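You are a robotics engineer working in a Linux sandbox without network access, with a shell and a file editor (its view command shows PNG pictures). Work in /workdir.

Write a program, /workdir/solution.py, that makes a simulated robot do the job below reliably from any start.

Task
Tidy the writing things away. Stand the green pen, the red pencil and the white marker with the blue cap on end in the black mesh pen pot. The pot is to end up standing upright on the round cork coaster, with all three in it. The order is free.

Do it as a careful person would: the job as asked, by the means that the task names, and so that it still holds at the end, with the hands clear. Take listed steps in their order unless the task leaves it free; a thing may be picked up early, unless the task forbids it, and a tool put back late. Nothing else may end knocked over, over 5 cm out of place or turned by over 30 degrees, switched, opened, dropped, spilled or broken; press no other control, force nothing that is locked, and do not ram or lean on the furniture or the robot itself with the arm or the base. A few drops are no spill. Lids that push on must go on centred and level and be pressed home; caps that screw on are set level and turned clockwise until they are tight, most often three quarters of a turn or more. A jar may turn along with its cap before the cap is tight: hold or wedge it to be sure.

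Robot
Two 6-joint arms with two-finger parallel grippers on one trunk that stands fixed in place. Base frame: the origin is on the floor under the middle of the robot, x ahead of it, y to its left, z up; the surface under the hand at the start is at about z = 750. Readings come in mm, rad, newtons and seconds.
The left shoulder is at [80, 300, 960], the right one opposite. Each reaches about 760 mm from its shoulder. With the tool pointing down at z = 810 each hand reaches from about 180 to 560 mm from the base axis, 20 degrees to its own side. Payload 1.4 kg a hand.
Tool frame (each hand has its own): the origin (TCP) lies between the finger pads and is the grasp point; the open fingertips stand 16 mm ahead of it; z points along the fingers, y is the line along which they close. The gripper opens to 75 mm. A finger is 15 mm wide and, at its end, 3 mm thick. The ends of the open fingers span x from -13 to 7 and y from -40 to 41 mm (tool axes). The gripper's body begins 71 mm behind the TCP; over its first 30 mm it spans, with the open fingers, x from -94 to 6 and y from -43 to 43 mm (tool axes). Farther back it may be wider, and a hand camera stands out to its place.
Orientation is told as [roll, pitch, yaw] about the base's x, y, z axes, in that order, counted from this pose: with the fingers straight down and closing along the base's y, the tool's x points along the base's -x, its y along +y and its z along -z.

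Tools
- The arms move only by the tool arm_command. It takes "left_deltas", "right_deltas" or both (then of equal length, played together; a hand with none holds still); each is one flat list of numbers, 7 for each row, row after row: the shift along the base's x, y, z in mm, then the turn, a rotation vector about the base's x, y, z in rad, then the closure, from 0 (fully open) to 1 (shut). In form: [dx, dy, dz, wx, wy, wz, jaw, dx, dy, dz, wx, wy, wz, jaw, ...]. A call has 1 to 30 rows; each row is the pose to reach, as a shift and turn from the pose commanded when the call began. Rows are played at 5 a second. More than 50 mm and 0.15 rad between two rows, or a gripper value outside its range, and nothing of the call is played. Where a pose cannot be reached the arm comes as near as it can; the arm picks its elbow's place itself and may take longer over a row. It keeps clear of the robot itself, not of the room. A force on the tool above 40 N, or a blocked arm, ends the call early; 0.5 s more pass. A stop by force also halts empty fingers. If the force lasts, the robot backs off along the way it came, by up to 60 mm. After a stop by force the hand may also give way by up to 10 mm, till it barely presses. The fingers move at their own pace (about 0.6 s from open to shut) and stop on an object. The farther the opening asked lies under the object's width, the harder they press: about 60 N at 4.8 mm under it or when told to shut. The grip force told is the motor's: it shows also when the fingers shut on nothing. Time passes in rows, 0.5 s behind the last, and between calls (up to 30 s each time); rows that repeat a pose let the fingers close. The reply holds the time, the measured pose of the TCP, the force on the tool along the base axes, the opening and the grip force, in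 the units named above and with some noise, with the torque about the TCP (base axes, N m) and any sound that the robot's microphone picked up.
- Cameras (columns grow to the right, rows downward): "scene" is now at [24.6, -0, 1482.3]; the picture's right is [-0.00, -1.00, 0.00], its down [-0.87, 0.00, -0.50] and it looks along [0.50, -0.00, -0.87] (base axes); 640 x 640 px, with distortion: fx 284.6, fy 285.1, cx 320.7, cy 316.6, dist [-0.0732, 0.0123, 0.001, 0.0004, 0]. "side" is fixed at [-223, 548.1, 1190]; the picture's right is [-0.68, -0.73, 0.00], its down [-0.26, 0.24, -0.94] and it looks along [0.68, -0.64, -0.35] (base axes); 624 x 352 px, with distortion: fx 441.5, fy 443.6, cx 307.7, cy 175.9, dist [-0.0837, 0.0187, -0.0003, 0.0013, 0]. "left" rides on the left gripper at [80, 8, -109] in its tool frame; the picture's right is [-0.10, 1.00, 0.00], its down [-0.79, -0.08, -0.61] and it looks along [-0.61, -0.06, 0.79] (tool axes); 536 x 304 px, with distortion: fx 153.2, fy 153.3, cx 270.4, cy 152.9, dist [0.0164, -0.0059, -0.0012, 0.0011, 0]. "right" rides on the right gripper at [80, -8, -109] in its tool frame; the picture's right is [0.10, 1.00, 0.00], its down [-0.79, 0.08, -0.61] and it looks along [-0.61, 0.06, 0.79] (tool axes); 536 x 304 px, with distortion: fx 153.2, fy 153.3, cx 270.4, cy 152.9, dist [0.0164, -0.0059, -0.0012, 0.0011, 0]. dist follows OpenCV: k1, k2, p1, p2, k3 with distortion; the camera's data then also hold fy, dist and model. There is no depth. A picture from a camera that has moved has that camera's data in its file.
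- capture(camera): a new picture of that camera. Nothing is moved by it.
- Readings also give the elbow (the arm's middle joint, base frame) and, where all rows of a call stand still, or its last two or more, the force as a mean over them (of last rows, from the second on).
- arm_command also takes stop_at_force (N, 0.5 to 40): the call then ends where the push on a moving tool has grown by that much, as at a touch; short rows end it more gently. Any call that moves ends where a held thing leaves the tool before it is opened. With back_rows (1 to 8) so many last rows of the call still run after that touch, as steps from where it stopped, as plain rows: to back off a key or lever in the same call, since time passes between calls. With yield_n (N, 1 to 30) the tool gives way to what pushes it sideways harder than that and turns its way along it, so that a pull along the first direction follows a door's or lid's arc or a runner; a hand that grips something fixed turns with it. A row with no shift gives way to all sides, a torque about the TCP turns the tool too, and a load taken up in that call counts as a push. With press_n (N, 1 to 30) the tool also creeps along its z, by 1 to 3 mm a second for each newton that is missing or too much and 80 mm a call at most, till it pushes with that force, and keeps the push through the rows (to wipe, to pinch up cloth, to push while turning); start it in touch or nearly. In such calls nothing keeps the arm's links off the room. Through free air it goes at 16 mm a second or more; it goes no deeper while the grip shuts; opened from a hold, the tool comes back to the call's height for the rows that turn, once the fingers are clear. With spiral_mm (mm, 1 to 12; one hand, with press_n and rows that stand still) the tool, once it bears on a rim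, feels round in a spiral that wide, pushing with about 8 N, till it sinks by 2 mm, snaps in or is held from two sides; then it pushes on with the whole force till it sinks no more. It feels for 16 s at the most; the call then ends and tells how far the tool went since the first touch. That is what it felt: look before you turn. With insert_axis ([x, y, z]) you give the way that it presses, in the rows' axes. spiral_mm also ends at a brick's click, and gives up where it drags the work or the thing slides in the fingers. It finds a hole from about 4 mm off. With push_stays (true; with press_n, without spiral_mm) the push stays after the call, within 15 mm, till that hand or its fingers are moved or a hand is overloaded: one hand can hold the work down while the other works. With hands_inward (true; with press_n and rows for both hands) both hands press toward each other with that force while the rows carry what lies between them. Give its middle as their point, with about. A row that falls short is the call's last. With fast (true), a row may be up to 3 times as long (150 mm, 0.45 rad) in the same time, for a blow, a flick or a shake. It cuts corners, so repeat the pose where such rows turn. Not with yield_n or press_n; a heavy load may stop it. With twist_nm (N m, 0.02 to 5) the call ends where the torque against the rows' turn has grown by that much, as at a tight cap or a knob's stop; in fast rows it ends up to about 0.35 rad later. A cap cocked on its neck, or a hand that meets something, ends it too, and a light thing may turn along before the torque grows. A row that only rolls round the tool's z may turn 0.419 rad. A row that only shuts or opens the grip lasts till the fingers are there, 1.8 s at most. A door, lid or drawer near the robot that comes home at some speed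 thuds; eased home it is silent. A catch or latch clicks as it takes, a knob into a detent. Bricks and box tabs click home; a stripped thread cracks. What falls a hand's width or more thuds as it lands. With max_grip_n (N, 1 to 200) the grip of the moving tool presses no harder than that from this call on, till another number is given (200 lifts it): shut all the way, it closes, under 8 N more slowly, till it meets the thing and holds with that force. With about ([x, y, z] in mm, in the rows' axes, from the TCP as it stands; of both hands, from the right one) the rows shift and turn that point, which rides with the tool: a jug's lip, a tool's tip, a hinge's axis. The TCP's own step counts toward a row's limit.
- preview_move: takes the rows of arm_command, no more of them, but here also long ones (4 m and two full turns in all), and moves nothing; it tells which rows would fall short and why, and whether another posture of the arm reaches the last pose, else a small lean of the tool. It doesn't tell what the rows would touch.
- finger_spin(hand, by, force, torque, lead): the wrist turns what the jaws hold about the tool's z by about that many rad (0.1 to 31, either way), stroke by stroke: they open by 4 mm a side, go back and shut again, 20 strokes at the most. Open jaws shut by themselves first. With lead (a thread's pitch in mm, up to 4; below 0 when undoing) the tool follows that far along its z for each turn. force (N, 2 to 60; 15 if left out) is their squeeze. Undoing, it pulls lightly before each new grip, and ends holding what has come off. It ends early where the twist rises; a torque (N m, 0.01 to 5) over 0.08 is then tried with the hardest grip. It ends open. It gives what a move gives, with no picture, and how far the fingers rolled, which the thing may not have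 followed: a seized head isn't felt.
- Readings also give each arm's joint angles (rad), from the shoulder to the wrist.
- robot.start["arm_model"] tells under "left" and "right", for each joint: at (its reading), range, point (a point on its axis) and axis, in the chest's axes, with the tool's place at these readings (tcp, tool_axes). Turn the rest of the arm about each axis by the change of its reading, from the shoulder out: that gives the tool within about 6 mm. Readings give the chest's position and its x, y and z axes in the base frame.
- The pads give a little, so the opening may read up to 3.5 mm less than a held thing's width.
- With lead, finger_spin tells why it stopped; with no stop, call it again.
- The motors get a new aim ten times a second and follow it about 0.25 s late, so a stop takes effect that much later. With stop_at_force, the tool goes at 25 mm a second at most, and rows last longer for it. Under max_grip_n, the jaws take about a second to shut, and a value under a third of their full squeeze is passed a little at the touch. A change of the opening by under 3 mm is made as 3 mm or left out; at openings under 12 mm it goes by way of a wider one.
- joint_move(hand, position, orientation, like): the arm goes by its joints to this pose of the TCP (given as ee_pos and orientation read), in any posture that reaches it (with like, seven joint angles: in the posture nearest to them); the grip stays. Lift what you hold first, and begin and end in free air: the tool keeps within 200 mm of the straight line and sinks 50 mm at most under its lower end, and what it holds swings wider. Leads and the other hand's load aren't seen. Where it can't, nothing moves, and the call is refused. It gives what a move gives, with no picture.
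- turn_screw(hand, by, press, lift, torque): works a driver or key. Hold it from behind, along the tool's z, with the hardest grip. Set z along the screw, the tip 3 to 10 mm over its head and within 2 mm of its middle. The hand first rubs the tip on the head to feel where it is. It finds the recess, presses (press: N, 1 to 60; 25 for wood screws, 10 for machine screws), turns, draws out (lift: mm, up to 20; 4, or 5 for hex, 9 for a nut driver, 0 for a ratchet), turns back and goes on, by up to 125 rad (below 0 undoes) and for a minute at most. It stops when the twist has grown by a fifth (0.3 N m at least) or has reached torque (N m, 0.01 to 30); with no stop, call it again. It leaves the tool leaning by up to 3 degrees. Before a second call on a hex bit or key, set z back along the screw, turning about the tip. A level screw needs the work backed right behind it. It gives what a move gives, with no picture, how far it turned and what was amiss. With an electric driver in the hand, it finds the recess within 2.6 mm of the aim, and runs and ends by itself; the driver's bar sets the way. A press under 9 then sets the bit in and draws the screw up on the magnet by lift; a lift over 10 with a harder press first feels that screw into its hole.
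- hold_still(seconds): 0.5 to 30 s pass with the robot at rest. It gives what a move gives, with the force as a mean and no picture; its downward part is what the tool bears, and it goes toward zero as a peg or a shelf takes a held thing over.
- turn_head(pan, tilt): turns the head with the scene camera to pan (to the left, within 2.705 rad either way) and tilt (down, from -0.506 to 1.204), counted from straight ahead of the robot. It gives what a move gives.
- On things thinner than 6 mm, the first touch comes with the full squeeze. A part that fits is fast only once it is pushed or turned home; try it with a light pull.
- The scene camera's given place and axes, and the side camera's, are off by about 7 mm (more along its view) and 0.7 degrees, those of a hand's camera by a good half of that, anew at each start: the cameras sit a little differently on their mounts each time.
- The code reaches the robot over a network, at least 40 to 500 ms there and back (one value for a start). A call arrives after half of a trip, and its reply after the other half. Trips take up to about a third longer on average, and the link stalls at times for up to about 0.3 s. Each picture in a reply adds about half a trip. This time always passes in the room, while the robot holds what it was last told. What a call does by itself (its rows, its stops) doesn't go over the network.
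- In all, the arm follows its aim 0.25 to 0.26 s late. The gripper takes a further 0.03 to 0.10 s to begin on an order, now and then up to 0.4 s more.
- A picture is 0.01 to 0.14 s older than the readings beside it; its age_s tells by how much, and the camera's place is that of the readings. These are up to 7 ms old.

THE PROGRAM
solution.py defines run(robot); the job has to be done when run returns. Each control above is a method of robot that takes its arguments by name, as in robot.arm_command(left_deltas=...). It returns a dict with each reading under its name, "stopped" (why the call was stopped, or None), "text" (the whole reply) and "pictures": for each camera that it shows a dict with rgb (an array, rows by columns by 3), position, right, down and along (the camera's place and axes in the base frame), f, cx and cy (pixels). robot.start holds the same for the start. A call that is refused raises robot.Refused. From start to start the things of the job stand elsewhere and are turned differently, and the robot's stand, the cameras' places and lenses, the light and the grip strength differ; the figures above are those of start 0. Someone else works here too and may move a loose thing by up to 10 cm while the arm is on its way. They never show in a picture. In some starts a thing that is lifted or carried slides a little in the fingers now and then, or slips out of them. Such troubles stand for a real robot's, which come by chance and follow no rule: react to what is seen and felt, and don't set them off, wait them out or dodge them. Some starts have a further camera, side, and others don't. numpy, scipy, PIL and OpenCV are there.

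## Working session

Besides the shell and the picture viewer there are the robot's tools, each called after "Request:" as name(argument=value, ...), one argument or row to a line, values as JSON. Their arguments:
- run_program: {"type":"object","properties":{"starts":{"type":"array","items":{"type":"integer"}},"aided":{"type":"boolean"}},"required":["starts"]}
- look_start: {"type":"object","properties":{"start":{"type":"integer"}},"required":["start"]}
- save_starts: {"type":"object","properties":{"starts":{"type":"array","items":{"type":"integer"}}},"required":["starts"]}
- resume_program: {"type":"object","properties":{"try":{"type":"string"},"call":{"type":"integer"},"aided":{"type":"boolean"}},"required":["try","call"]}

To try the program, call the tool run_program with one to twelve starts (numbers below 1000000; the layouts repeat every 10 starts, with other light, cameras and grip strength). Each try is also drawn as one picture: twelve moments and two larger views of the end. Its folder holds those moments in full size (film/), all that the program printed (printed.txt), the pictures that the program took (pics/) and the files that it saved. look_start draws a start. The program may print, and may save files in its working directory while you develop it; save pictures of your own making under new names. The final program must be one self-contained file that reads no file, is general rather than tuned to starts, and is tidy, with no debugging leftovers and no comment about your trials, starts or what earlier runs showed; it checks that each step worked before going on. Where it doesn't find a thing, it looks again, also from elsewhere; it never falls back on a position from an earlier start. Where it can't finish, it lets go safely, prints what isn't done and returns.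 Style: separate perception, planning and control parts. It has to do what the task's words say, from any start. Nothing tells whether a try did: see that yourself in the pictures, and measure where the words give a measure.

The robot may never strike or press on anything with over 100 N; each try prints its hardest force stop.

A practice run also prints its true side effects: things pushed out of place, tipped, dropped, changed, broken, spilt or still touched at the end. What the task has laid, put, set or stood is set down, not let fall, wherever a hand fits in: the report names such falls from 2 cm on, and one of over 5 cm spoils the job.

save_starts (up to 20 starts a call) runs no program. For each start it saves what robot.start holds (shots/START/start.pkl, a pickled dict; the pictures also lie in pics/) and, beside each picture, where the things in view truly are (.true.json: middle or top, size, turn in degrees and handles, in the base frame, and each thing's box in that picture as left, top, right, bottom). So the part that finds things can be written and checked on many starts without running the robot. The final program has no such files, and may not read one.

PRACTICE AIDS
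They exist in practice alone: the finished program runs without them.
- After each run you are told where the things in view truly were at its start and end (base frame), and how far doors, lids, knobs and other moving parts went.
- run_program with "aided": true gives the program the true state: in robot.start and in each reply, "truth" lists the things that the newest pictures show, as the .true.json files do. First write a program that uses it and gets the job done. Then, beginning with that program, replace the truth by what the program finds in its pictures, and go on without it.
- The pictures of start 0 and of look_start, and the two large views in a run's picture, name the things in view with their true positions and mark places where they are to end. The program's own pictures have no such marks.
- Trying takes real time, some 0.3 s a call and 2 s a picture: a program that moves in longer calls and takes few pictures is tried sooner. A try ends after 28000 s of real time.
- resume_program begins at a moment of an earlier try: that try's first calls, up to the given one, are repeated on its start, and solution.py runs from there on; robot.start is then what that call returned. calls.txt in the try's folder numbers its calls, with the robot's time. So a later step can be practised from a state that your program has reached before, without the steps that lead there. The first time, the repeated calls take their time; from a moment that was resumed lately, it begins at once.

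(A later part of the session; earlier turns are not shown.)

```bash
cd /workdir; wc -l src/*.py dev/*.py; cat dev/build.py dev/rec.py dev/lib.py
```

```text
   232 src/a_base.py
   170 src/a_model.py
   148 src/b_view.py
   174 src/c_desk.py
   281 src/d_things.py
    75 src/e_calib.py
   394 src/f_plan.py
   191 src/g_control.py
   374 src/h_job.py
  2039 dev/_all.py
     7 dev/build.py
    22 dev/draw.py
    43 dev/kin0.py
    16 dev/lib.py
    10 dev/list.py
    12 dev/mont.py
    33 dev/rec.py
    12 dev/t1.py
    24 dev/t10.py
    18 dev/t11.py
    10 dev/t12.py
    32 dev/t13.py
     3 dev/t14.py
    23 dev/t15.py
    17 dev/t16.py
    19 dev/t17.py
    25 dev/t18.py
     9 dev/t19.py
    25 dev/t2.py
    23 dev/t3.py
    10 dev/t4.py
    31 dev/t5.py
    21 dev/t6.py
    48 dev/t7.py
    30 dev/t8.py
    16 dev/t9.py
    25 dev/x1.py
  4642 total
import glob,sys
def source(extra=None,upto='z'):
    s=''.join(open(f).read() for f in sorted(glob.glob('/workdir/src/*.py')) if f.split('/')[-1][0]<=upto)
    if extra: s+='\n\n'+open(extra).read()
    return s
if __name__=='__main__':
    open('/workdir/solution.py','w').write(source(sys.argv[1] if len(sys.argv)>1 else None))
import pickle, time, traceback
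_run = run
class Recorder:
    def __init__(s, robot):
        s.robot, s.start, s.Refused, s.log, s.clock = robot, robot.start, robot.Refused, [("start", {}, robot.start)], 0
    def __getattr__(s, name):
        def call(**k):
            try:
                r = getattr(s.robot, name)(**k)
            except s.Refused as e:
                s.log.append((name, k, str(e))); raise
            s.log.append((name, k, dict(r))); s.clock = r.get("clock", s.clock)
            return r
        return call
def trace(cls, names):
    for n in names:
        def wrap(f, n=n):
            def g(self, *a, **k):
                print(f"[{len(REC.log)} t={REC.clock:.0f}] {n}", *[getattr(x, "hand", "") + " " + getattr(getattr(getattr(x, "held", None), "kind", None), "name", "") for x in a[:1]])
                return f(self, *a, **k)
            return g
        setattr(cls, n, wrap(getattr(cls, n)))
trace(Job, ["pot_rod", "shift_rod", "carry_pot", "lay"])
def run(robot):
    global REC
    REC = Recorder(robot)
    try:
        _run(REC)
    except Exception:
        traceback.print_exc(limit=-4, file=__import__("sys").stdout)
    finally:
        print("calls", len(REC.log), "clock", REC.clock)
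        pickle.dump(REC.log, open("log.pkl", "wb"))
import sys,pickle,time,json,glob,os
sys.path.insert(0,'/workdir/dev')
import build
open('/workdir/dev/_all.py','w').write(build.source())
from _all import *
from PIL import Image
np.set_printoptions(suppress=True,linewidth=200,precision=2)
def readpose(rep,h):
    return Pose(np.array(rep[h+'_ee_pos'],float), Rotation.from_euler('xyz',rep[h+'_orientation']).as_matrix()@TOOL_DOWN)
def start(s): return pickle.load(open(f'/workdir/shots/{s}/start.pkl','rb'))
def truth(s):
    th={}
    for f in glob.glob(f'/workdir/shots/{s}/pics/*.true.json'):
        for t in json.load(open(f))['things']: th[t['name']]=t
    return th
def save(a,f='/workdir/dev/a.png'): Image.fromarray(np.clip(a,0,255).astype(np.uint8)).save(f)
```

```bash
cd /workdir; cat src/a_base.py src/a_model.py src/b_view.py
```

```text
"""Stand a pen, a pencil and a marker in the mesh pot, and the pot on the coaster.

Parts: geometry, the things of the job, perception (pictures to places), planning
(places to paths), control (paths to calls) and the job.  Units: mm, rad, newtons.

The head camera's picture of the desk defines the frame in which everything is found
and planned.  Each hand picture is matched against it, which tells where that hand
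really is, whatever its motors read.
"""
import itertools
from dataclasses import dataclass, field, replace
from functools import cached_property, lru_cache

import cv2
import numpy as np
from scipy import ndimage
from scipy.spatial import cKDTree
from scipy.spatial.distance import cdist
from scipy.spatial.transform import Rotation

# ======================================================================
# Geometry
# ======================================================================

UP = np.array([0.0, 0.0, 1.0])
TOOL_DOWN = np.diag([-1.0, 1.0, -1.0])
OCTAHEDRON = np.concatenate([np.eye(3), -np.eye(3)])
HANDS = ("left", "right")


def norm(v):
    return np.sqrt(np.sum(np.square(v), axis=-1))


def unit(v):
    v = np.asarray(v, float)
    return v / np.maximum(norm(v), 1e-9)[..., None]


def turn(vector):
    return Rotation.from_rotvec(vector).as_matrix()


def rotvec(matrix):
    return Rotation.from_matrix(matrix).as_rotvec()


def wrapped(angle):
    return (angle + np.pi) % (2 * np.pi) - np.pi


def heading(angle):
    """Level unit vectors at these angles from the base's x."""
    angle = np.asarray(angle, float)
    return np.stack([np.cos(angle), np.sin(angle), np.zeros_like(angle)], -1)


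def bearing(v):
    return np.arctan2(v[..., 1], v[..., 0])


def at_height(points, z):
    points = np.asarray(points, float)
    return np.concatenate([points[..., :2], np.zeros_like(points[..., :1]) + np.asarray(z)[..., None]], -1)


def ramp(x, low, high):
    return np.clip((x - low) / (high - low), 0, 1)


def all_pairings(*values):
    """Every combination of the given lists, as one flat array for each list."""
    return [grid.ravel() for grid in np.meshgrid(*values, indexing="ij")]


def circle(radius, count):
    return radius * heading(np.arange(count) * 2 * np.pi / count)


def frame(first, toward):
    """Right-handed axes (columns): the first as given, the second as near to toward as it can be."""
    first, toward = np.broadcast_arrays(first, toward)
    third = unit(np.cross(first, toward))
    return np.stack([first, np.cross(third, first), third], -1)


def spheres(centres, radius):
    """Rows of x, y, z and radius."""
    centres = np.reshape(centres, (-1, 3))
    return np.column_stack([centres, np.full(len(centres), radius)])


def carried(pose, balls):
    return np.column_stack([pose.apply(balls[:, :3]), balls[:, 3]])


def segment_distance(points, start, end):
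    along = end - start
    share = np.clip(np.sum((points - start) * along, -1) / np.sum(along * along, -1), 0, 1)
    return norm(points - start - share[..., None] * along)


def climb(score, seeds, sigma, rounds=9, keep=10, brood=14):
    """The best parameters that a narrowing random search finds from the seeds, and their score."""
    random = np.random.default_rng(1)
    params = np.asarray(seeds, float)
    for k in range(rounds):
        best = params[np.argsort(-score(params))[:keep]]
        offspring = np.repeat(best, brood, 0)
        params = np.concatenate([best, offspring + random.normal(size=offspring.shape) * sigma * 0.72 ** k])
    values = score(params)
    return params[np.argmax(values)], float(values.max())


@dataclass(frozen=True)
class Pose:
    """A place p and axes R (columns), or stacks of them."""
    p: np.ndarray
    R: np.ndarray

    def __matmul__(self, other):
        return Pose(self.p + self.R @ other.p, self.R @ other.R)

    def __getitem__(self, index):
        return Pose(self.p[index], self.R[index])

    def inverse(self):
        return Pose(-self.R.T @ self.p, self.R.T)

    def apply(self, points):
        points = np.asarray(points, float)
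        return points @ np.swapaxes(self.R, -1, -2) + (self.p[..., None, :] if points.ndim > 1 else self.p)

    def shifted(self, shift):
        return Pose(self.p + shift, self.R)

    def nudged(self, step):
        """Shifted by step[:3] and turned about its own place by step[3:], in the base's axes."""
        return Pose(self.p + step[:3], turn(step[3:]) @ self.R)

    def step_to(self, other):
        return np.concatenate([other.p - self.p, rotvec(other.R @ self.R.T)])


# ======================================================================
# The things of the job
# ======================================================================

DESK_Z = 750.0
POT_RADIUS, POT_INSIDE, POT_HEIGHT, POT_FLOOR = 40.0, 36.5, 98.0, 3.0
COASTER_RADIUS, COASTER_HEIGHT = 50.0, 6.0


@dataclass(frozen=True)
class Kind:
    """A writing thing.  Bands are (colour, from, to, radius, weight), counted from its back end."""
    name: str
    length: float
    radius: float
    bands: tuple
    grips: tuple


MARKER = Kind("marker", 135, 9.0, (("blue", 0, 8, 7.5, 1.5), ("white", 8, 87, 8.3, 0.6),
                                   ("blue", 89, 135, 9.0, 1.5)), (16, 119))
PEN = Kind("pen", 142, 5.0, (("green", 9.5, 57.5, 4.8, 1.2), ("green", 61, 90.5, 4.8, 1.2),
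                             ("dark", 90.5, 122.5, 4.8, 0.5)), (22, 116))
PENCIL = Kind("pencil", 172, 4.0, (("red", 24.5, 160, 3.8, 0.7), ("shiny red", 0, 160, 3.8, 0.7),
                                   ("pink", 0, 10.5, 3.8, 1.2), ("white", 10.5, 24.5, 3.8, 1.2)), (36, 140))
KINDS = (MARKER, PEN, PENCIL)


@dataclass(frozen=True)
class Rod:
    """A writing thing in place: its back end and the direction toward its front end."""
    kind: Kind
    back: np.ndarray
    axis: np.ndarray

    def at(self, s):
        return self.back + np.multiply.outer(s, self.axis)

    @property
    def ends(self):
        return self.at([0.0, self.kind.length])

    @property
    def middle(self):
        return self.at(self.kind.length / 2)

    @property
    def spheres(self):
        radius = self.kind.radius
        return spheres(self.at(np.linspace(radius / 2, self.kind.length - radius / 2, 20)), radius)

    def moved(self, pose):
        return Rod(self.kind, pose.apply(self.back), pose.R @ self.axis)


def pot_spheres(pot):
    levels = np.array([POT_HEIGHT - 2, 80, 60, 35, 2])
    return spheres(pot + circle(POT_RADIUS - 2, 28) + levels[:, None, None] * UP, 2.5)


@dataclass
class Scene:
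    """What is known of the desk.  The pot is given by the middle of its underside, the coaster by that of its top."""
    pot: np.ndarray = None
    coaster: np.ndarray = None
    lying: dict = field(default_factory=dict)
    potted: dict = field(default_factory=dict)

    def off_centre(self):
        return norm(self.pot[:2] - self.coaster[:2])

    def ground(self, places):
        """The level at which the pot would stand at these places."""
        if self.coaster is None:
            return np.full(np.shape(places)[:-1], DESK_Z)
        return DESK_Z + COASTER_HEIGHT * ramp(norm(places[..., :2] - self.coaster[:2]), 92, 48)

    def filled_pot(self):
        return np.concatenate([pot_spheres(self.pot)] + [rod.spheres for rod in self.potted.values()])

    def obstacles(self, without=()):
        """The things as spheres, but for the rods or the "pot" named."""
        parts = [np.empty((0, 4))] + [rod.spheres for kind, rod in self.lying.items() if kind not in without]
        if self.coaster is not None:
            parts.append(spheres(self.coaster - 3 * UP + np.r_[circle(47, 28), circle(25, 8)], 3))
        if self.pot is not None and "pot" not in without:
            parts.append(self.filled_pot())
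        return np.concatenate(parts)


# ======================================================================
# The robot's shape and kinematics
# ======================================================================

def axis_turns(axis, angles):
    """Rotation matrices about the base's x (0), y (1) or z (2)."""
    angles = np.asarray(angles, float)
    i, j = (axis + 1) % 3, (axis + 2) % 3
    out = np.zeros(angles.shape + (3, 3))
    out[..., axis, axis] = 1
    out[..., i, i] = out[..., j, j] = np.cos(angles)
    out[..., j, i] = np.sin(angles)
    out[..., i, j] = -np.sin(angles)
    return out


BODY = (((-94, 7, -45, 45, -60), (-94, 7, -45, 45, -88)), ((-72, -16, -28, 28, -88), (-72, -16, -28, 28, -195)))
CAMERA = (((73, 102, -20, 20, -102), (73, 102, -20, 20, -132)), ((-16, 75, -12, 12, -114), (-16, 75, -12, 12, -124)))
FINGERTIP = np.array([[-6.0, 0, 16], [5.5, 0, 16]])
OPEN = 75.0


def finger(width):
    """The finger on the +y side as prisms between two rectangles, each (x0, x1, y0, y1, z)."""
    y = width / 2
    tip, waist, root = (-6, 5.5, y, y + 2.6, 16), (-38, 7, y, y + 9, -20), (-94, 7, y, y + 25, -60)
    return (tip, waist), (waist, root)


def prism_points(prism, spacing):
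    faces = [np.array([[x0, y0, z], [x1, y0, z], [x1, y1, z], [x0, y1, z]], float) for x0, x1, y0, y1, z in prism]
    edges = [(face[k], face[k - 1]) for face in faces for k in range(4)] + list(zip(*faces))
    points = np.concatenate([np.linspace(a, b, int(norm(b - a) / spacing) + 2) for a, b in edges])
    return np.unique(points.round(3), axis=0)


@lru_cache(None)
def hand_parts(width, spacing=12, camera=True):
    """The hand's convex parts, as points along their edges in the tool frame."""
    fingers = [prism_points(prism, spacing) * [1, side, 1] for prism in finger(width) for side in (1, -1)]
    return fingers + [prism_points(prism, spacing) for prism in BODY + CAMERA * camera]


@lru_cache(None)
def hand_corners(width):
    return np.unique(np.concatenate(hand_parts(width, 1000)), axis=0)


def hand_distance(points, width):
    """How far points of the tool frame lie from the hand's surface; below zero inside it."""
    x, y, z = points[..., 0], np.abs(points[..., 1]), points[..., 2]
    nearest = np.inf
    for front, back in np.array(finger(width) + BODY + CAMERA, np.float32):
        slope = (back - front)[:4] / (front[4] - back[4])
        behind = np.clip(front[4] - z, 0, front[4] - back[4])
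        low_x, high_x, low_y, high_y = ((front[k] + slope[k] * behind - value) / np.hypot(1, slope[k])
                                        for k, value in enumerate((x, x, y, y)))
        out = np.maximum(low_x, -high_x), np.maximum(low_y, -high_y), np.maximum(z - front[4], back[4] - z)
        outside = np.sqrt(sum(np.maximum(part, 0) ** 2 for part in out))
        nearest = np.minimum(nearest, outside + np.minimum(np.maximum.reduce(out), 0))
    return nearest


def hand_spheres(width):
    """A coarse cover of the hand."""
    y = width / 2
    half = np.array([[-2, y + 2, 6, 12], [-14, y + 4, -14, 22], [-20, y + 10, -45, 28], [-65, y + 10, -50, 28],
                     [-20, 22, -75, 33], [-68, 22, -75, 33]])
    return np.concatenate([half, half * [1, -1, 1, 1], [[87, 0, -117, 28], [45, 0, -119, 18]]])


class Kinematics:
    """Closed-form kinematics of one arm.  All methods take stacks of postures or poses.

    A posture is: swing, shoulder, elbow, wrist pitch, wrist yaw, roll; all zero with
    the upper arm upright and the forearm and the tool pointing ahead.
    """

    JOINTS = [0, 1, 3, 4, 5, 6]
    ZERO = np.array([0, 0, np.pi / 2, 0, np.pi / 2, 0])
    AXES = [2, 1, 1, 1, 2, 0]
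    TOOL_AHEAD = np.array([[0.0, 0, 1], [0, 1, 0], [-1, 0, 0]])
    RESERVE = np.array([0.1, 0.1, 0.12, 0.16, 0.25, 0.1])
    LINK_RADIUS = 42.0

    def __init__(self, model, chest):
        chain = Pose(np.array(chest, float), np.eye(3))
        points, signs = [], []
        for joint, zero, about in zip(self.JOINTS, self.ZERO, self.AXES):
            axis, point = unit(model["axis"][joint]), np.array(model["point"][joint], float)
            points.append(chain.apply(point))
            signs.append(np.sign((chain.R @ axis)[about]))
            spin = turn(axis * (zero - model["at"][joint]))
            chain = chain @ Pose(point - spin @ point, spin)
        self.signs = np.array(signs)
        limits = np.sort((np.array(model["range"])[self.JOINTS].T - self.ZERO) * self.signs, axis=0)
        self.limits = limits + [self.RESERVE, -self.RESERVE]
        self.base = at_height(points[0], points[1][2])
        self.offset = points[1][0] - points[0][0]
        self.upper = points[2][2] - points[1][2]
        self.fore = (points[3] - points[2]) * [1, 0, 1]
        self.wrist = points[4][0] - points[3][0]
        self.tcp = (chain.apply(model["tcp"]) - points[3] - [self.wrist, 0, 0]) * [1, 0, 1] @ self.TOOL_AHEAD

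    def posture(self, readings):
        return (np.array(readings, float)[self.JOINTS] - self.ZERO) * self.signs

    def links(self, q):
        """Places of shoulder, elbow, wrist pitch, wrist yaw and TCP, and the six links' axes."""
        q = np.asarray(q, float)
        frames = [axis_turns(2, q[..., 0])]
        for k in range(1, 6):
            frames.append(frames[-1] @ axis_turns(self.AXES[k], q[..., k]))
        frames[5] = frames[5] @ self.TOOL_AHEAD
        shoulder = self.base + self.offset * frames[0][..., 0]
        elbow = shoulder + self.upper * frames[1][..., 2]
        pitch = elbow + frames[2] @ self.fore
        yaw = pitch + self.wrist * frames[3][..., 0]
        return [shoulder, elbow, pitch, yaw, yaw + frames[5] @ self.tcp], frames

    def pose(self, q):
        places, frames = self.links(q)
        return Pose(places[4], frames[5])

    def bones(self, q):
        """The middle lines of upper arm, elbow, forearm, wrist, wrist motor and gripper motor."""
        (shoulder, elbow, pitch, yaw, _), frames = self.links(q)
        knuckle = elbow + frames[2] @ [50.0, 0, self.fore[2]]
        lines = [(shoulder, elbow), (elbow, knuckle), (knuckle, pitch), (pitch, yaw),
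                 (yaw, yaw + 42 * frames[3][..., 2]), (yaw, yaw + 70 * frames[5][..., 2])]
        return np.stack([np.stack(line, -2) for line in lines], -3)

    def balls(self, q):
        """Middles of balls of LINK_RADIUS that make up the arm."""
        bones = self.bones(q)
        return np.concatenate([np.linspace(bones[..., k, 0, :], bones[..., k, 1, :], count + 1, axis=-2)[..., 1:, :]
                               for k, count in enumerate((6, 2, 5, 2, 1, 2))], -2)

    def spheres(self, q, width):
        """Arm and hand in one posture as spheres."""
        return np.concatenate([spheres(self.balls(q), self.LINK_RADIUS), carried(self.pose(q), hand_spheres(width))])

    def jacobian(self, q, point):
        """How a point that rides with the tool shifts, and the tool turns, with each joint."""
        places, frames = self.links(q)
        axes = np.stack([frame[..., k] for frame, k in zip(frames, (2, 1, 1, 1, 2, 2))], -2)
        pivots = np.stack([np.broadcast_to(self.base, places[0].shape), *places[:4], places[3]], -2)
        arms = (places[4] + frames[5] @ point)[..., None, :] - pivots
        return np.swapaxes(np.concatenate([np.cross(axes, arms), axes], -1), -1, -2)

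    def solve(self, pose):
        """Postures for TCP poses, and how far (rad) each is from a limit; below zero if out of reach."""
        centre = pose.p - pose.R @ self.tcp - self.base
        swing = bearing(centre)
        local = axis_turns(2, -swing) @ pose.R @ self.TOOL_AHEAD.T
        pitch = wrapped(np.arctan2(-local[..., 2, 0], local[..., 0, 0]) - np.pi / 2) + np.pi / 2
        yaw = np.arcsin(np.clip(local[..., 1, 0], -1, 1))
        roll = np.arctan2(-local[..., 1, 2], local[..., 1, 1])
        out = norm(centre[..., :2]) - self.offset - self.wrist * np.cos(pitch)
        up = centre[..., 2] + self.wrist * np.sin(pitch)
        fore = norm(self.fore)
        cosine = (out ** 2 + up ** 2 - self.upper ** 2 - fore ** 2) / (2 * self.upper * fore)
        bend = np.arccos(np.clip(cosine, -1, 1))
        shoulder = np.arctan2(out, up) - np.arctan2(fore * np.sin(bend), self.upper + fore * np.cos(bend))
        elbow = bend - np.arctan2(self.fore[0], self.fore[2])
        q = np.stack([swing, shoulder, elbow, pitch - shoulder - elbow, yaw, roll], -1)
        margin = np.minimum(q - self.limits[0], self.limits[1] - q).min(-1)
        return q, np.minimum(margin, 1.5 * (0.93 - cosine))


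# ======================================================================
# Perception: pictures
# ======================================================================

WOOD_HUE = np.array([0.0, 0.31, -0.56], np.float32)


def level_grid(low, high, step, z):
    """Points of a level raster; columns run along the base's x, rows along its y."""
    x, y = np.meshgrid(np.arange(low[0], high[0], step), np.arange(low[1], high[1], step))
    return np.stack([x, y, np.full_like(x, z)], -1)


def sample(image, pixels):
    """Bilinear samples of an image at any array of pixels; zero outside."""
    flat = np.asarray(pixels, np.float32).reshape(-1, 2)
    padded = np.zeros((-(-len(flat) // 2048) * 2048, 2), np.float32)
    padded[:len(flat)] = flat
    out = cv2.remap(image, padded.reshape(-1, 2048, 2), None, cv2.INTER_LINEAR)
    return out.reshape((-1,) + image.shape[2:])[:len(flat)].reshape(np.shape(pixels)[:-1] + image.shape[2:])


def blur(image, sigma):
    return cv2.GaussianBlur(np.asarray(image, np.float32), (0, 0), sigma)


def masked_blur(image, mask, sigma):
    return blur(image * mask, sigma) / np.maximum(blur(mask, sigma), 1e-3)


def log_colour(rgb):
    """Brightness, red against green, and blue against red and green, as logarithms."""
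    r, g, b = np.moveaxis(np.log(np.asarray(rgb, np.float32) + 8), -1, 0)
    return np.stack([0.35 * r + 0.5 * g + 0.15 * b, r - g, b - 0.5 * (r + g)], -1)


class View:
    """A picture with its lens and the camera's pose (axes: right, down, along)."""

    def __init__(self, picture):
        self.rgb = np.asarray(picture["rgb"])[..., :3].astype(np.float32)
        axes = np.column_stack([picture["right"], picture["down"], picture["along"]])
        self.pose = Pose(np.array(picture["position"], float), Rotation.from_matrix(axes).as_matrix())
        self.focal = np.array([picture["f"], picture.get("fy", picture["f"])], float)
        self.centre = np.array([picture["cx"], picture["cy"]], float)
        self.dist = np.array(picture.get("dist", np.zeros(5)), float)
        self.size = np.array(self.rgb.shape[1::-1])
        self.widest = 1.3 * np.max(norm(self.plane_points(self.size * [[0, 0], [1, 0], [0, 1], [1, 1]]))) ** 2
        self.free_depth = np.full(self.rgb.shape[:2], 5000.0, np.float32)

    def distort(self, xy):
        k1, k2, p1, p2, k3 = self.dist[:5]
        x, y = xy[..., 0], xy[..., 1]
        r2 = x * x + y * y
        radial = 1 + r2 * (k1 + r2 * (k2 + r2 * k3))
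        return np.stack([x * radial + 2 * p1 * x * y + p2 * (r2 + 2 * x * x),
                         y * radial + p1 * (r2 + 2 * y * y) + 2 * p2 * x * y], -1)

    def plane_points(self, pixels):
        wanted = (np.asarray(pixels, float) - self.centre) / self.focal
        xy = wanted.copy()
        for _ in range(12):
            xy += wanted - self.distort(xy)
        return xy

    def depth(self, points):
        return (points - self.pose.p) @ self.pose.R[:, 2]

    def pixel_size(self, points):
        """Millimetres that a pixel spans at these points."""
        return np.maximum(self.depth(points), 1) / self.focal[0]

    def project(self, points, pose=None):
        """Pixels of base-frame points; far outside the picture for points out of view."""
        pose = pose or self.pose
        local = (np.asarray(points, float) - pose.p) @ pose.R
        depth = local[..., 2:]
        xy = local[..., :2] / np.maximum(depth, 1e-3)
        seen = (depth > 1) & (xy[..., :1] ** 2 + xy[..., 1:] ** 2 < self.widest)
        return np.where(seen, self.distort(np.where(seen, xy, 0)) * self.focal + self.centre, -1e4)

    def onto_level(self, pixels, z):
        """Where the rays of these pixels meet the level z; far away for rays that do not."""
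        xy = self.plane_points(pixels)
        rays = np.concatenate([xy, np.ones_like(xy[..., :1])], -1) @ self.pose.R.T
        return self.pose.p + rays * (z - self.pose.p[2]) / np.minimum(rays[..., 2:], -1e-3)

    def hide_behind(self, parts, grow):
        """Notes that convex parts of the robot, given as points, cover what lies behind them."""
        for points in parts:
            pixels = self.project(points)
            seen = pixels[:, 0] > -1e3
            if seen.sum() >= 3:
                depth = max(float(np.percentile(self.depth(points[seen]), 60)), 30.0)
                hull = cv2.convexHull(np.rint(pixels[seen]).astype(np.int32))
                cover = np.full_like(self.free_depth, 5000.0)
                cv2.fillConvexPoly(cover, hull, depth)
                cv2.polylines(cover, [hull], True, depth, 1 + 2 * int(min(grow * self.focal[0] / depth, 12)))
                np.minimum(self.free_depth, cover, out=self.free_depth)

    def sees(self, points, pixels=None):
        pixels = self.project(points) if pixels is None else pixels
        return sample(self.free_depth, pixels) > np.maximum(self.depth(points), 1)

    def uncovered(self, pixels):
        """Whether these pixels lie in the picture and show no part of the robot."""
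        return sample(self.free_depth, pixels) > 4990

    @cached_property
    def colour(self):
        """Log colour with the wood's brightness at zero and the colour cast taken out."""
        colour = log_colour(self.rgb)
        desk = sample(colour, self.project(level_grid((330, -450), (620, 450), 4.0, DESK_Z))).reshape(-1, 3)
        for flat in (desk, colour[::2, ::2].reshape(-1, 3)):
            warm = (flat[:, 0] > 3.8) & (flat[:, 1] > 0.15) & (flat[:, 1] < 0.7) & (flat[:, 2] < -0.35)
            if warm.sum() > 600:
                warm &= flat[:, 0] > np.percentile(flat[warm, 0], 80) - 0.35
                return colour - (np.median(flat[warm], axis=0) - WOOD_HUE) * np.float32([1, 0.8, 0.5])
        return colour - np.float32([np.log(140), 0, 0])

    @cached_property
    def marks(self):
        """For each colour of the things, how much each pixel looks like it (0 to 1)."""
        light, red, blue = np.moveaxis(blur(self.colour, 0.5), -1, 0)
        magenta, bright = blue + 1.5 * red, ramp(light, -2.0, -1.5)
        grey = ramp(np.hypot(red, 0.6 * blue), 0.3, 0.16)
        marks = {"red": ramp(magenta, 0.15, 0.6) * ramp(red, 0.3, 0.45) * bright,
                 "pink": ramp(magenta, 0.02, 0.2) * ramp(light, -0.15, 0.05) * ramp(red, 0.12, 0.25),
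                 "green": ramp(-magenta, 0.35, 0.85) * ramp(-red, -0.1, 0.15) * bright,
                 "blue": ramp(blue + 0.5 * red, 0.1, 0.35) * ramp(magenta, -0.12, 0.05) * ramp(red, 0.1, -0.05) * bright,
                 "white": grey * ramp(light, -0.35, 0.0),
                 "dark": ramp(light, -0.3, -0.75) * ramp(np.hypot(red, 0.6 * blue), 0.55, 0.35)}
        marks["shiny red"] = np.minimum(marks["red"] + marks["pink"] + marks["white"], 1)
        return marks

    @cached_property
    def shade(self):
        """How much darker and greyer than the wood each pixel is."""
        light, red, blue = np.moveaxis(blur(self.colour, 0.6), -1, 0)
        return np.clip(-light + ramp(light, 0.1, -0.3) * np.minimum(0.7 * (blue - WOOD_HUE[2]), 0.4), -0.2, 1.4)

    @cached_property
    def wood(self):
        off = blur(self.colour, 1.0) - WOOD_HUE
        wood = (off[..., 0] > -0.6) & (np.abs(off[..., 1] - 0.02) < 0.2) & (np.abs(off[..., 2] + 0.02) < 0.33)
        return cv2.erode(wood.astype(np.float32), np.ones((3, 3)), borderValue=0)
```

```bash
cd /workdir; cat src/c_desk.py src/e_calib.py
```

```text
# ======================================================================
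# Perception: the desk's grain as a map that tells where a hand camera is
# ======================================================================

@dataclass(frozen=True)
class Fix:
    """A hand camera's pose from a match, and how the match depends on a step of the head camera.

    The pose would step by follows @ step; the misfit would grow by step' stiffness step - 2 pull' step.
    """
    pose: Pose
    match: float = 0.0
    follows: np.ndarray = None
    stiffness: np.ndarray = None
    pull: np.ndarray = None


class DeskMap:
    """The bare wood as the head camera sees it; hand pictures are matched against it."""

    LOW, HIGH, STEP = (120.0, -700.0), (900.0, 700.0), 2.0
    PATCH, SEARCH = 16, 26
    COARSEST_PIXEL = 7.0

    def __init__(self, view):
        self.eye, self.points = view.pose.p, level_grid(self.LOW, self.HIGH, self.STEP, DESK_Z)
        self.grain, self.mask = self.read_grain(self.layers(view), view, view.pose, self.points)
        self.edge_point, self.inward = self.front_edge(view)
        on_desk = self.depth(self.points) > 2
        self.grain, self.mask = self.grain * on_desk, self.mask * on_desk

    def front_edge(self, view):
        """A point of the desk's front edge and the level direction from there onto the desk."""
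        near = self.points[(np.abs(self.points[..., 1]) < 380) & (self.points[..., 0] < 760)][::7]
        pixels = view.project(near)
        colour = sample(view.colour, pixels)
        top = (sample(view.wood, pixels) > 0.5) * ramp(colour[:, 0], -0.5, -0.2)
        floor = ramp(colour[:, 0], -0.35, -0.65)
        best = (-np.inf, None, None)
        for inward in heading(np.radians(np.arange(-50, 50.5, 1.0))):
            bins = ((near @ inward + 400) / 3).astype(int)
            votes = np.bincount(bins, (top - floor) * view.uncovered(pixels), 500)
            rise = np.correlate(votes, np.r_[-np.linspace(0.3, 1, 20), np.linspace(1, 0.3, 20)], "same")
            best = max(best, (rise.max(), (3 * np.argmax(rise) - 400) * inward, inward), key=lambda b: b[0])
        return best[1:]

    def depth(self, points):
        """How far behind the desk's front edge these points lie."""
        return (points - self.edge_point) @ self.inward

    def bare(self, points):
        """One where there is bare wood under these points, else zero."""
        return sample(self.mask, (points[..., :2] - self.LOW) / self.STEP)

    @staticmethod
    def layers(view):
        return np.dstack([blur(view.colour[..., 0], 0.5), view.wood * (view.free_depth > 4990)])

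    def read_grain(self, layers, view, pose, points):
        seen = sample(layers, view.project(points, pose))
        reach = points - pose.p
        span = (reach @ pose.R[:, 2]) ** 2 / view.focal[0] / np.abs(reach[..., 2])
        mask = ((seen[..., 1] > 0.95) & (span < self.COARSEST_PIXEL)).astype(np.float32)
        band = masked_blur(seen[..., 0], mask, 1.0) - masked_blur(seen[..., 0], mask, 5.0)
        band /= np.sqrt(masked_blur(band * band, mask, 10.0) + 0.012 ** 2)
        return np.clip(band, -2.5, 2.5) * mask, mask

    @staticmethod
    def drift(points, origin):
        """How a seen desk point moves with each of the six parts of a camera's step."""
        v = points - origin
        motion = np.concatenate([np.broadcast_to(np.eye(3), (len(v), 3, 3)), np.cross(np.eye(3), v[:, None])], 1)
        return motion[..., :2] - motion[..., 2:] * (v[:, None, :2] / v[:, None, 2:])

    def vote(self, layers, view, guess, spread):
        """Poses near the guess under which most patches of grain agree with the map."""
        grain, mask = self.read_grain(layers, view, guess, self.points)
        n, s = self.PATCH, self.SEARCH
        rows, cols = all_pairings(np.arange(n, mask.shape[0] - n, 20), np.arange(n, mask.shape[1] - n, 20))
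        filled = cv2.blur(mask * (self.depth(self.points) > -30), (2 * n, 2 * n))[rows, cols] > 0.5
        if filled.sum() < 4:
            return []
        rows, cols = rows[filled], cols[filled]
        nearest = np.argsort(norm(self.points[rows, cols] - guess.p))[:70]
        rows, cols = rows[nearest], cols[nearest]
        padded = np.pad(self.grain, n + s)
        maps = np.array([cv2.matchTemplate(padded[r:r + 2 * (n + s), c:c + 2 * (n + s)],
                                           grain[r - n:r + n, c - n:c + n], cv2.TM_CCORR) for r, c in zip(rows, cols)])
        maps = np.pad(np.maximum(maps / (4 * n * n), 0) ** 2, ((0, 0), (1, 1), (1, 1)))
        centres, sigma = self.points[rows, cols], np.repeat(spread, 3)
        random = np.random.default_rng(0)
        steps = random.normal(size=(12000, 6)) * sigma
        for slack, shrink in ((5, 0.25), (3, 0.1), (1, 0.04), (1, 0.0)):
            turns, origin = turn(steps[:, 3:]), guess.p + steps[:, :3]
            rays = (centres - guess.p) @ np.swapaxes(turns, 1, 2)
            hits = origin[:, None] + rays * ((DESK_Z - origin[:, None, 2]) / rays[..., 2])[..., None]
            cell = np.clip(np.rint((hits - centres)[..., :2] / self.STEP) + s + 1, 0, 2 * s + 2).astype(int)
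            tolerant = ndimage.maximum_filter(maps, (1, slack, slack))
            order = np.argsort(-tolerant[np.arange(len(maps)), cell[..., 1], cell[..., 0]].sum(1))
            if shrink:
                steps = np.repeat(steps[order[:150]], 30, 0)
                steps = steps + random.normal(size=steps.shape) * sigma * shrink
        taken = []
        for k in order[:600]:
            if len(taken) < 3 and all(np.abs(cell[k] - cell[other]).mean() > 2 for other in taken):
                taken.append(k)
        return [Pose(origin[k], turns[k] @ guess.R) for k in taken]

    def polish(self, layers, view, pose, guess, rounds):
        """Gauss-Newton alignment of the picture's grain with the map's."""
        _, mask = self.read_grain(layers, view, pose, self.points)
        rows, cols = np.nonzero(mask * self.mask)
        if len(rows) < 2000:
            return Fix(pose)
        box = np.s_[max(rows.min() - 5, 0):rows.max() + 6, max(cols.min() - 5, 0):cols.max() + 6]
        points, known = self.points[box], self.grain[box]
        prior = np.repeat([1 / 10.0, 1 / 0.08], 3) ** 2
        for _ in range(rounds):
            grain, mask = self.read_grain(layers, view, pose, points)
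            both = cv2.erode(mask * self.mask[box], np.ones((3, 3))) > 0
            if both.sum() < 1500:
                return Fix(pose)
            along_y, along_x = np.gradient(0.5 * (grain + known), self.STEP)
            weight = 0.55 * np.clip(blur(grain * known, 8.0)[both], 0.05, 0.8)
            slope = np.stack([along_x[both], along_y[both]], -1) * weight[:, None]
            misfit = (grain - known)[both] * weight
            by_hand = np.einsum("nij,nj->ni", self.drift(points[both], pose.p), slope)
            normal = by_hand.T @ by_hand + np.diag(prior)
            step = np.linalg.solve(normal, by_hand.T @ misfit + prior * pose.step_to(guess))
            pose = pose.nudged(1.4 * step)
            if np.abs(step[:3]).max() < 0.03:
                break
        by_head = np.einsum("nij,nj->ni", self.drift(points[both], self.eye), slope)
        follows = np.linalg.solve(by_hand.T @ by_hand, by_hand.T @ by_head)
        left = by_head - by_hand @ follows
        return Fix(pose, float(np.corrcoef(grain[both], known[both])[0, 1]), follows, left.T @ left, -left.T @ misfit)

    def locate(self, view, guess):
        """The fix of a hand camera that is thought to be near guess, or None."""
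        layers = self.layers(view)
        spreads = ((5.0, 0.025), (14.0, 0.05))
        best = Fix(guess)
        for pose in itertools.chain.from_iterable(self.vote(layers, view, guess, spread) for spread in spreads):
            best = max(best, self.polish(layers, view, pose, guess, 8), key=lambda fix: fix.match)
            if best.match > 0.55:
                break
        best = self.polish(layers, view, best.pose, guess, 12)
        return best if best.match > 0.45 else None


FINGER_OUTLINE = np.array([[6.5, 8.9, -20], [6, 4.3, 0], [5.4, 2.4, 16], [5.4, -0.2, 16],
                           [-6, -0.2, 16], [-19.3, -0.2, 0], [-32, -0.2, -20]])


def mount_shift(view, mount, width):
    """How far (tool axes) a hand camera sits from its given mount, by the fingers' outline; or None."""
    bright = ramp(view.colour[..., 0], -1.0, -0.3)
    corners = np.array([(FINGER_OUTLINE + [0, width / 2, 0]) * [1, side, 1] for side in (-1, 1)])
    shares = np.linspace(0.05, 0.95, 10)[:, None]

    def contrast(shifts):
        pixels = view.project(corners - shifts[:, None, None], mount)
        edges = np.diff(pixels, axis=2)
        outward = unit(edges[..., ::-1] * [1, -1]) * np.array([1, -1])[:, None, None]
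        spots = pixels[:, :, :-1, None] + shares * edges[:, :, :, None]
        rise = sum(sample(bright, spots + gap * outward[:, :, :, None])
                   - sample(bright, spots - gap * outward[:, :, :, None]) for gap in (0.6, 1.4))
        return np.sum(rise.mean(-1) / 2 * norm(edges), (1, 2)) / np.sum(norm(edges), (1, 2))

    seeds = np.column_stack(all_pairings(*[np.arange(-12, 12.1, 2.0)] * 3))
    shift, clarity = climb(contrast, seeds, np.full(3, 1.2))
    return shift if clarity > 0.55 else None


# ======================================================================
# Perception: where the hands and the head camera really are
# ======================================================================

class HandModel:
    """Learns from fixes how a hand's true pose differs from the one its motors read.

    The difference is a Gaussian process over the posture: steady joint offsets, offsets
    that wander with the posture, and a little play.
    """

    STEADY = np.array([0.012, 0.015, 0.02, 0.03, 0.03, 0.04])
    WANDER = np.array([0.003, 0.005, 0.006, 0.008, 0.008, 0.008])
    SPAN = np.array([1.0, 0.6, 0.6, 0.8, 0.8, 1.5])
    SHIFT = np.repeat([2.0, 0.004], 3)
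    PLAY = np.repeat([0.7, 0.003], 3)

    def __init__(self, kinematics, given_mount):
        self.kin, self.given_mount = kinematics, given_mount
        self.mount_shifts, self.postures, self.fixes = [], [], []

    @property
    def mount(self):
        return self.given_mount.shifted(np.median(self.mount_shifts, axis=0) if self.mount_shifts else 0)

    def learn(self, posture, fix):
        self.postures.append(posture)
        self.fixes.append(fix)

    def covariance(self, first, second):
        first, second = np.array(first), np.array(second)
        near = np.exp(-0.5 * norm((first[:, None] - second) / self.SPAN) ** 2)[..., None]
        spread = self.STEADY ** 2 + near * self.WANDER ** 2
        a, b = (self.kin.jacobian(q, self.given_mount.p) for q in (first, second))
        joints = np.einsum("nik,nmk,mjk->nimj", a, spread, b) + np.diag(self.SHIFT ** 2)[:, None]
        return joints.reshape(6 * len(first), 6 * len(second))

    def evidence(self):
        """The camera's errors seen so far, and their covariance."""
        mount = self.mount
        errors = [(self.kin.pose(q) @ mount).step_to(fix.pose) for q, fix in zip(self.postures, self.fixes)]
        play = np.diag(np.tile(self.PLAY ** 2, len(errors)))
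        return np.concatenate(errors), self.covariance(self.postures, self.postures) + play

    def camera(self, posture):
        """The camera's true pose at these readings."""
        read = self.kin.pose(posture) @ self.mount
        if not self.fixes:
            return read
        errors, covariance = self.evidence()
        return read.nudged(self.covariance([posture], self.postures) @ np.linalg.solve(covariance, errors))

    def tool(self, posture):
        return self.camera(posture) @ self.mount.inverse()


def head_correction(models, head_pose, so_far):
    """The step of the head camera that best squares its picture with the hands' pictures and readings."""
    spread = head_pose.R @ np.diag([4.0, 4.0, 8.0]) ** 2 @ head_pose.R.T
    normal = np.linalg.inv(np.block([[spread, np.zeros((3, 3))], [np.zeros((3, 3)), 0.008 ** 2 * np.eye(3)]]))
    pull = -normal @ so_far
    for model in models:
        if model.fixes:
            errors, covariance = model.evidence()
            follows = np.concatenate([fix.follows for fix in model.fixes])
            weighed = np.linalg.solve(covariance, follows).T
            normal += weighed @ follows + sum(fix.stiffness for fix in model.fixes)
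            pull += sum(fix.pull for fix in model.fixes) - weighed @ errors
    step = np.linalg.solve(normal, pull)
    for model in models:
        model.fixes = [replace(fix, pose=fix.pose.nudged(fix.follows @ step), pull=fix.pull - fix.stiffness @ step)
                       for fix in model.fixes]
    return step
```

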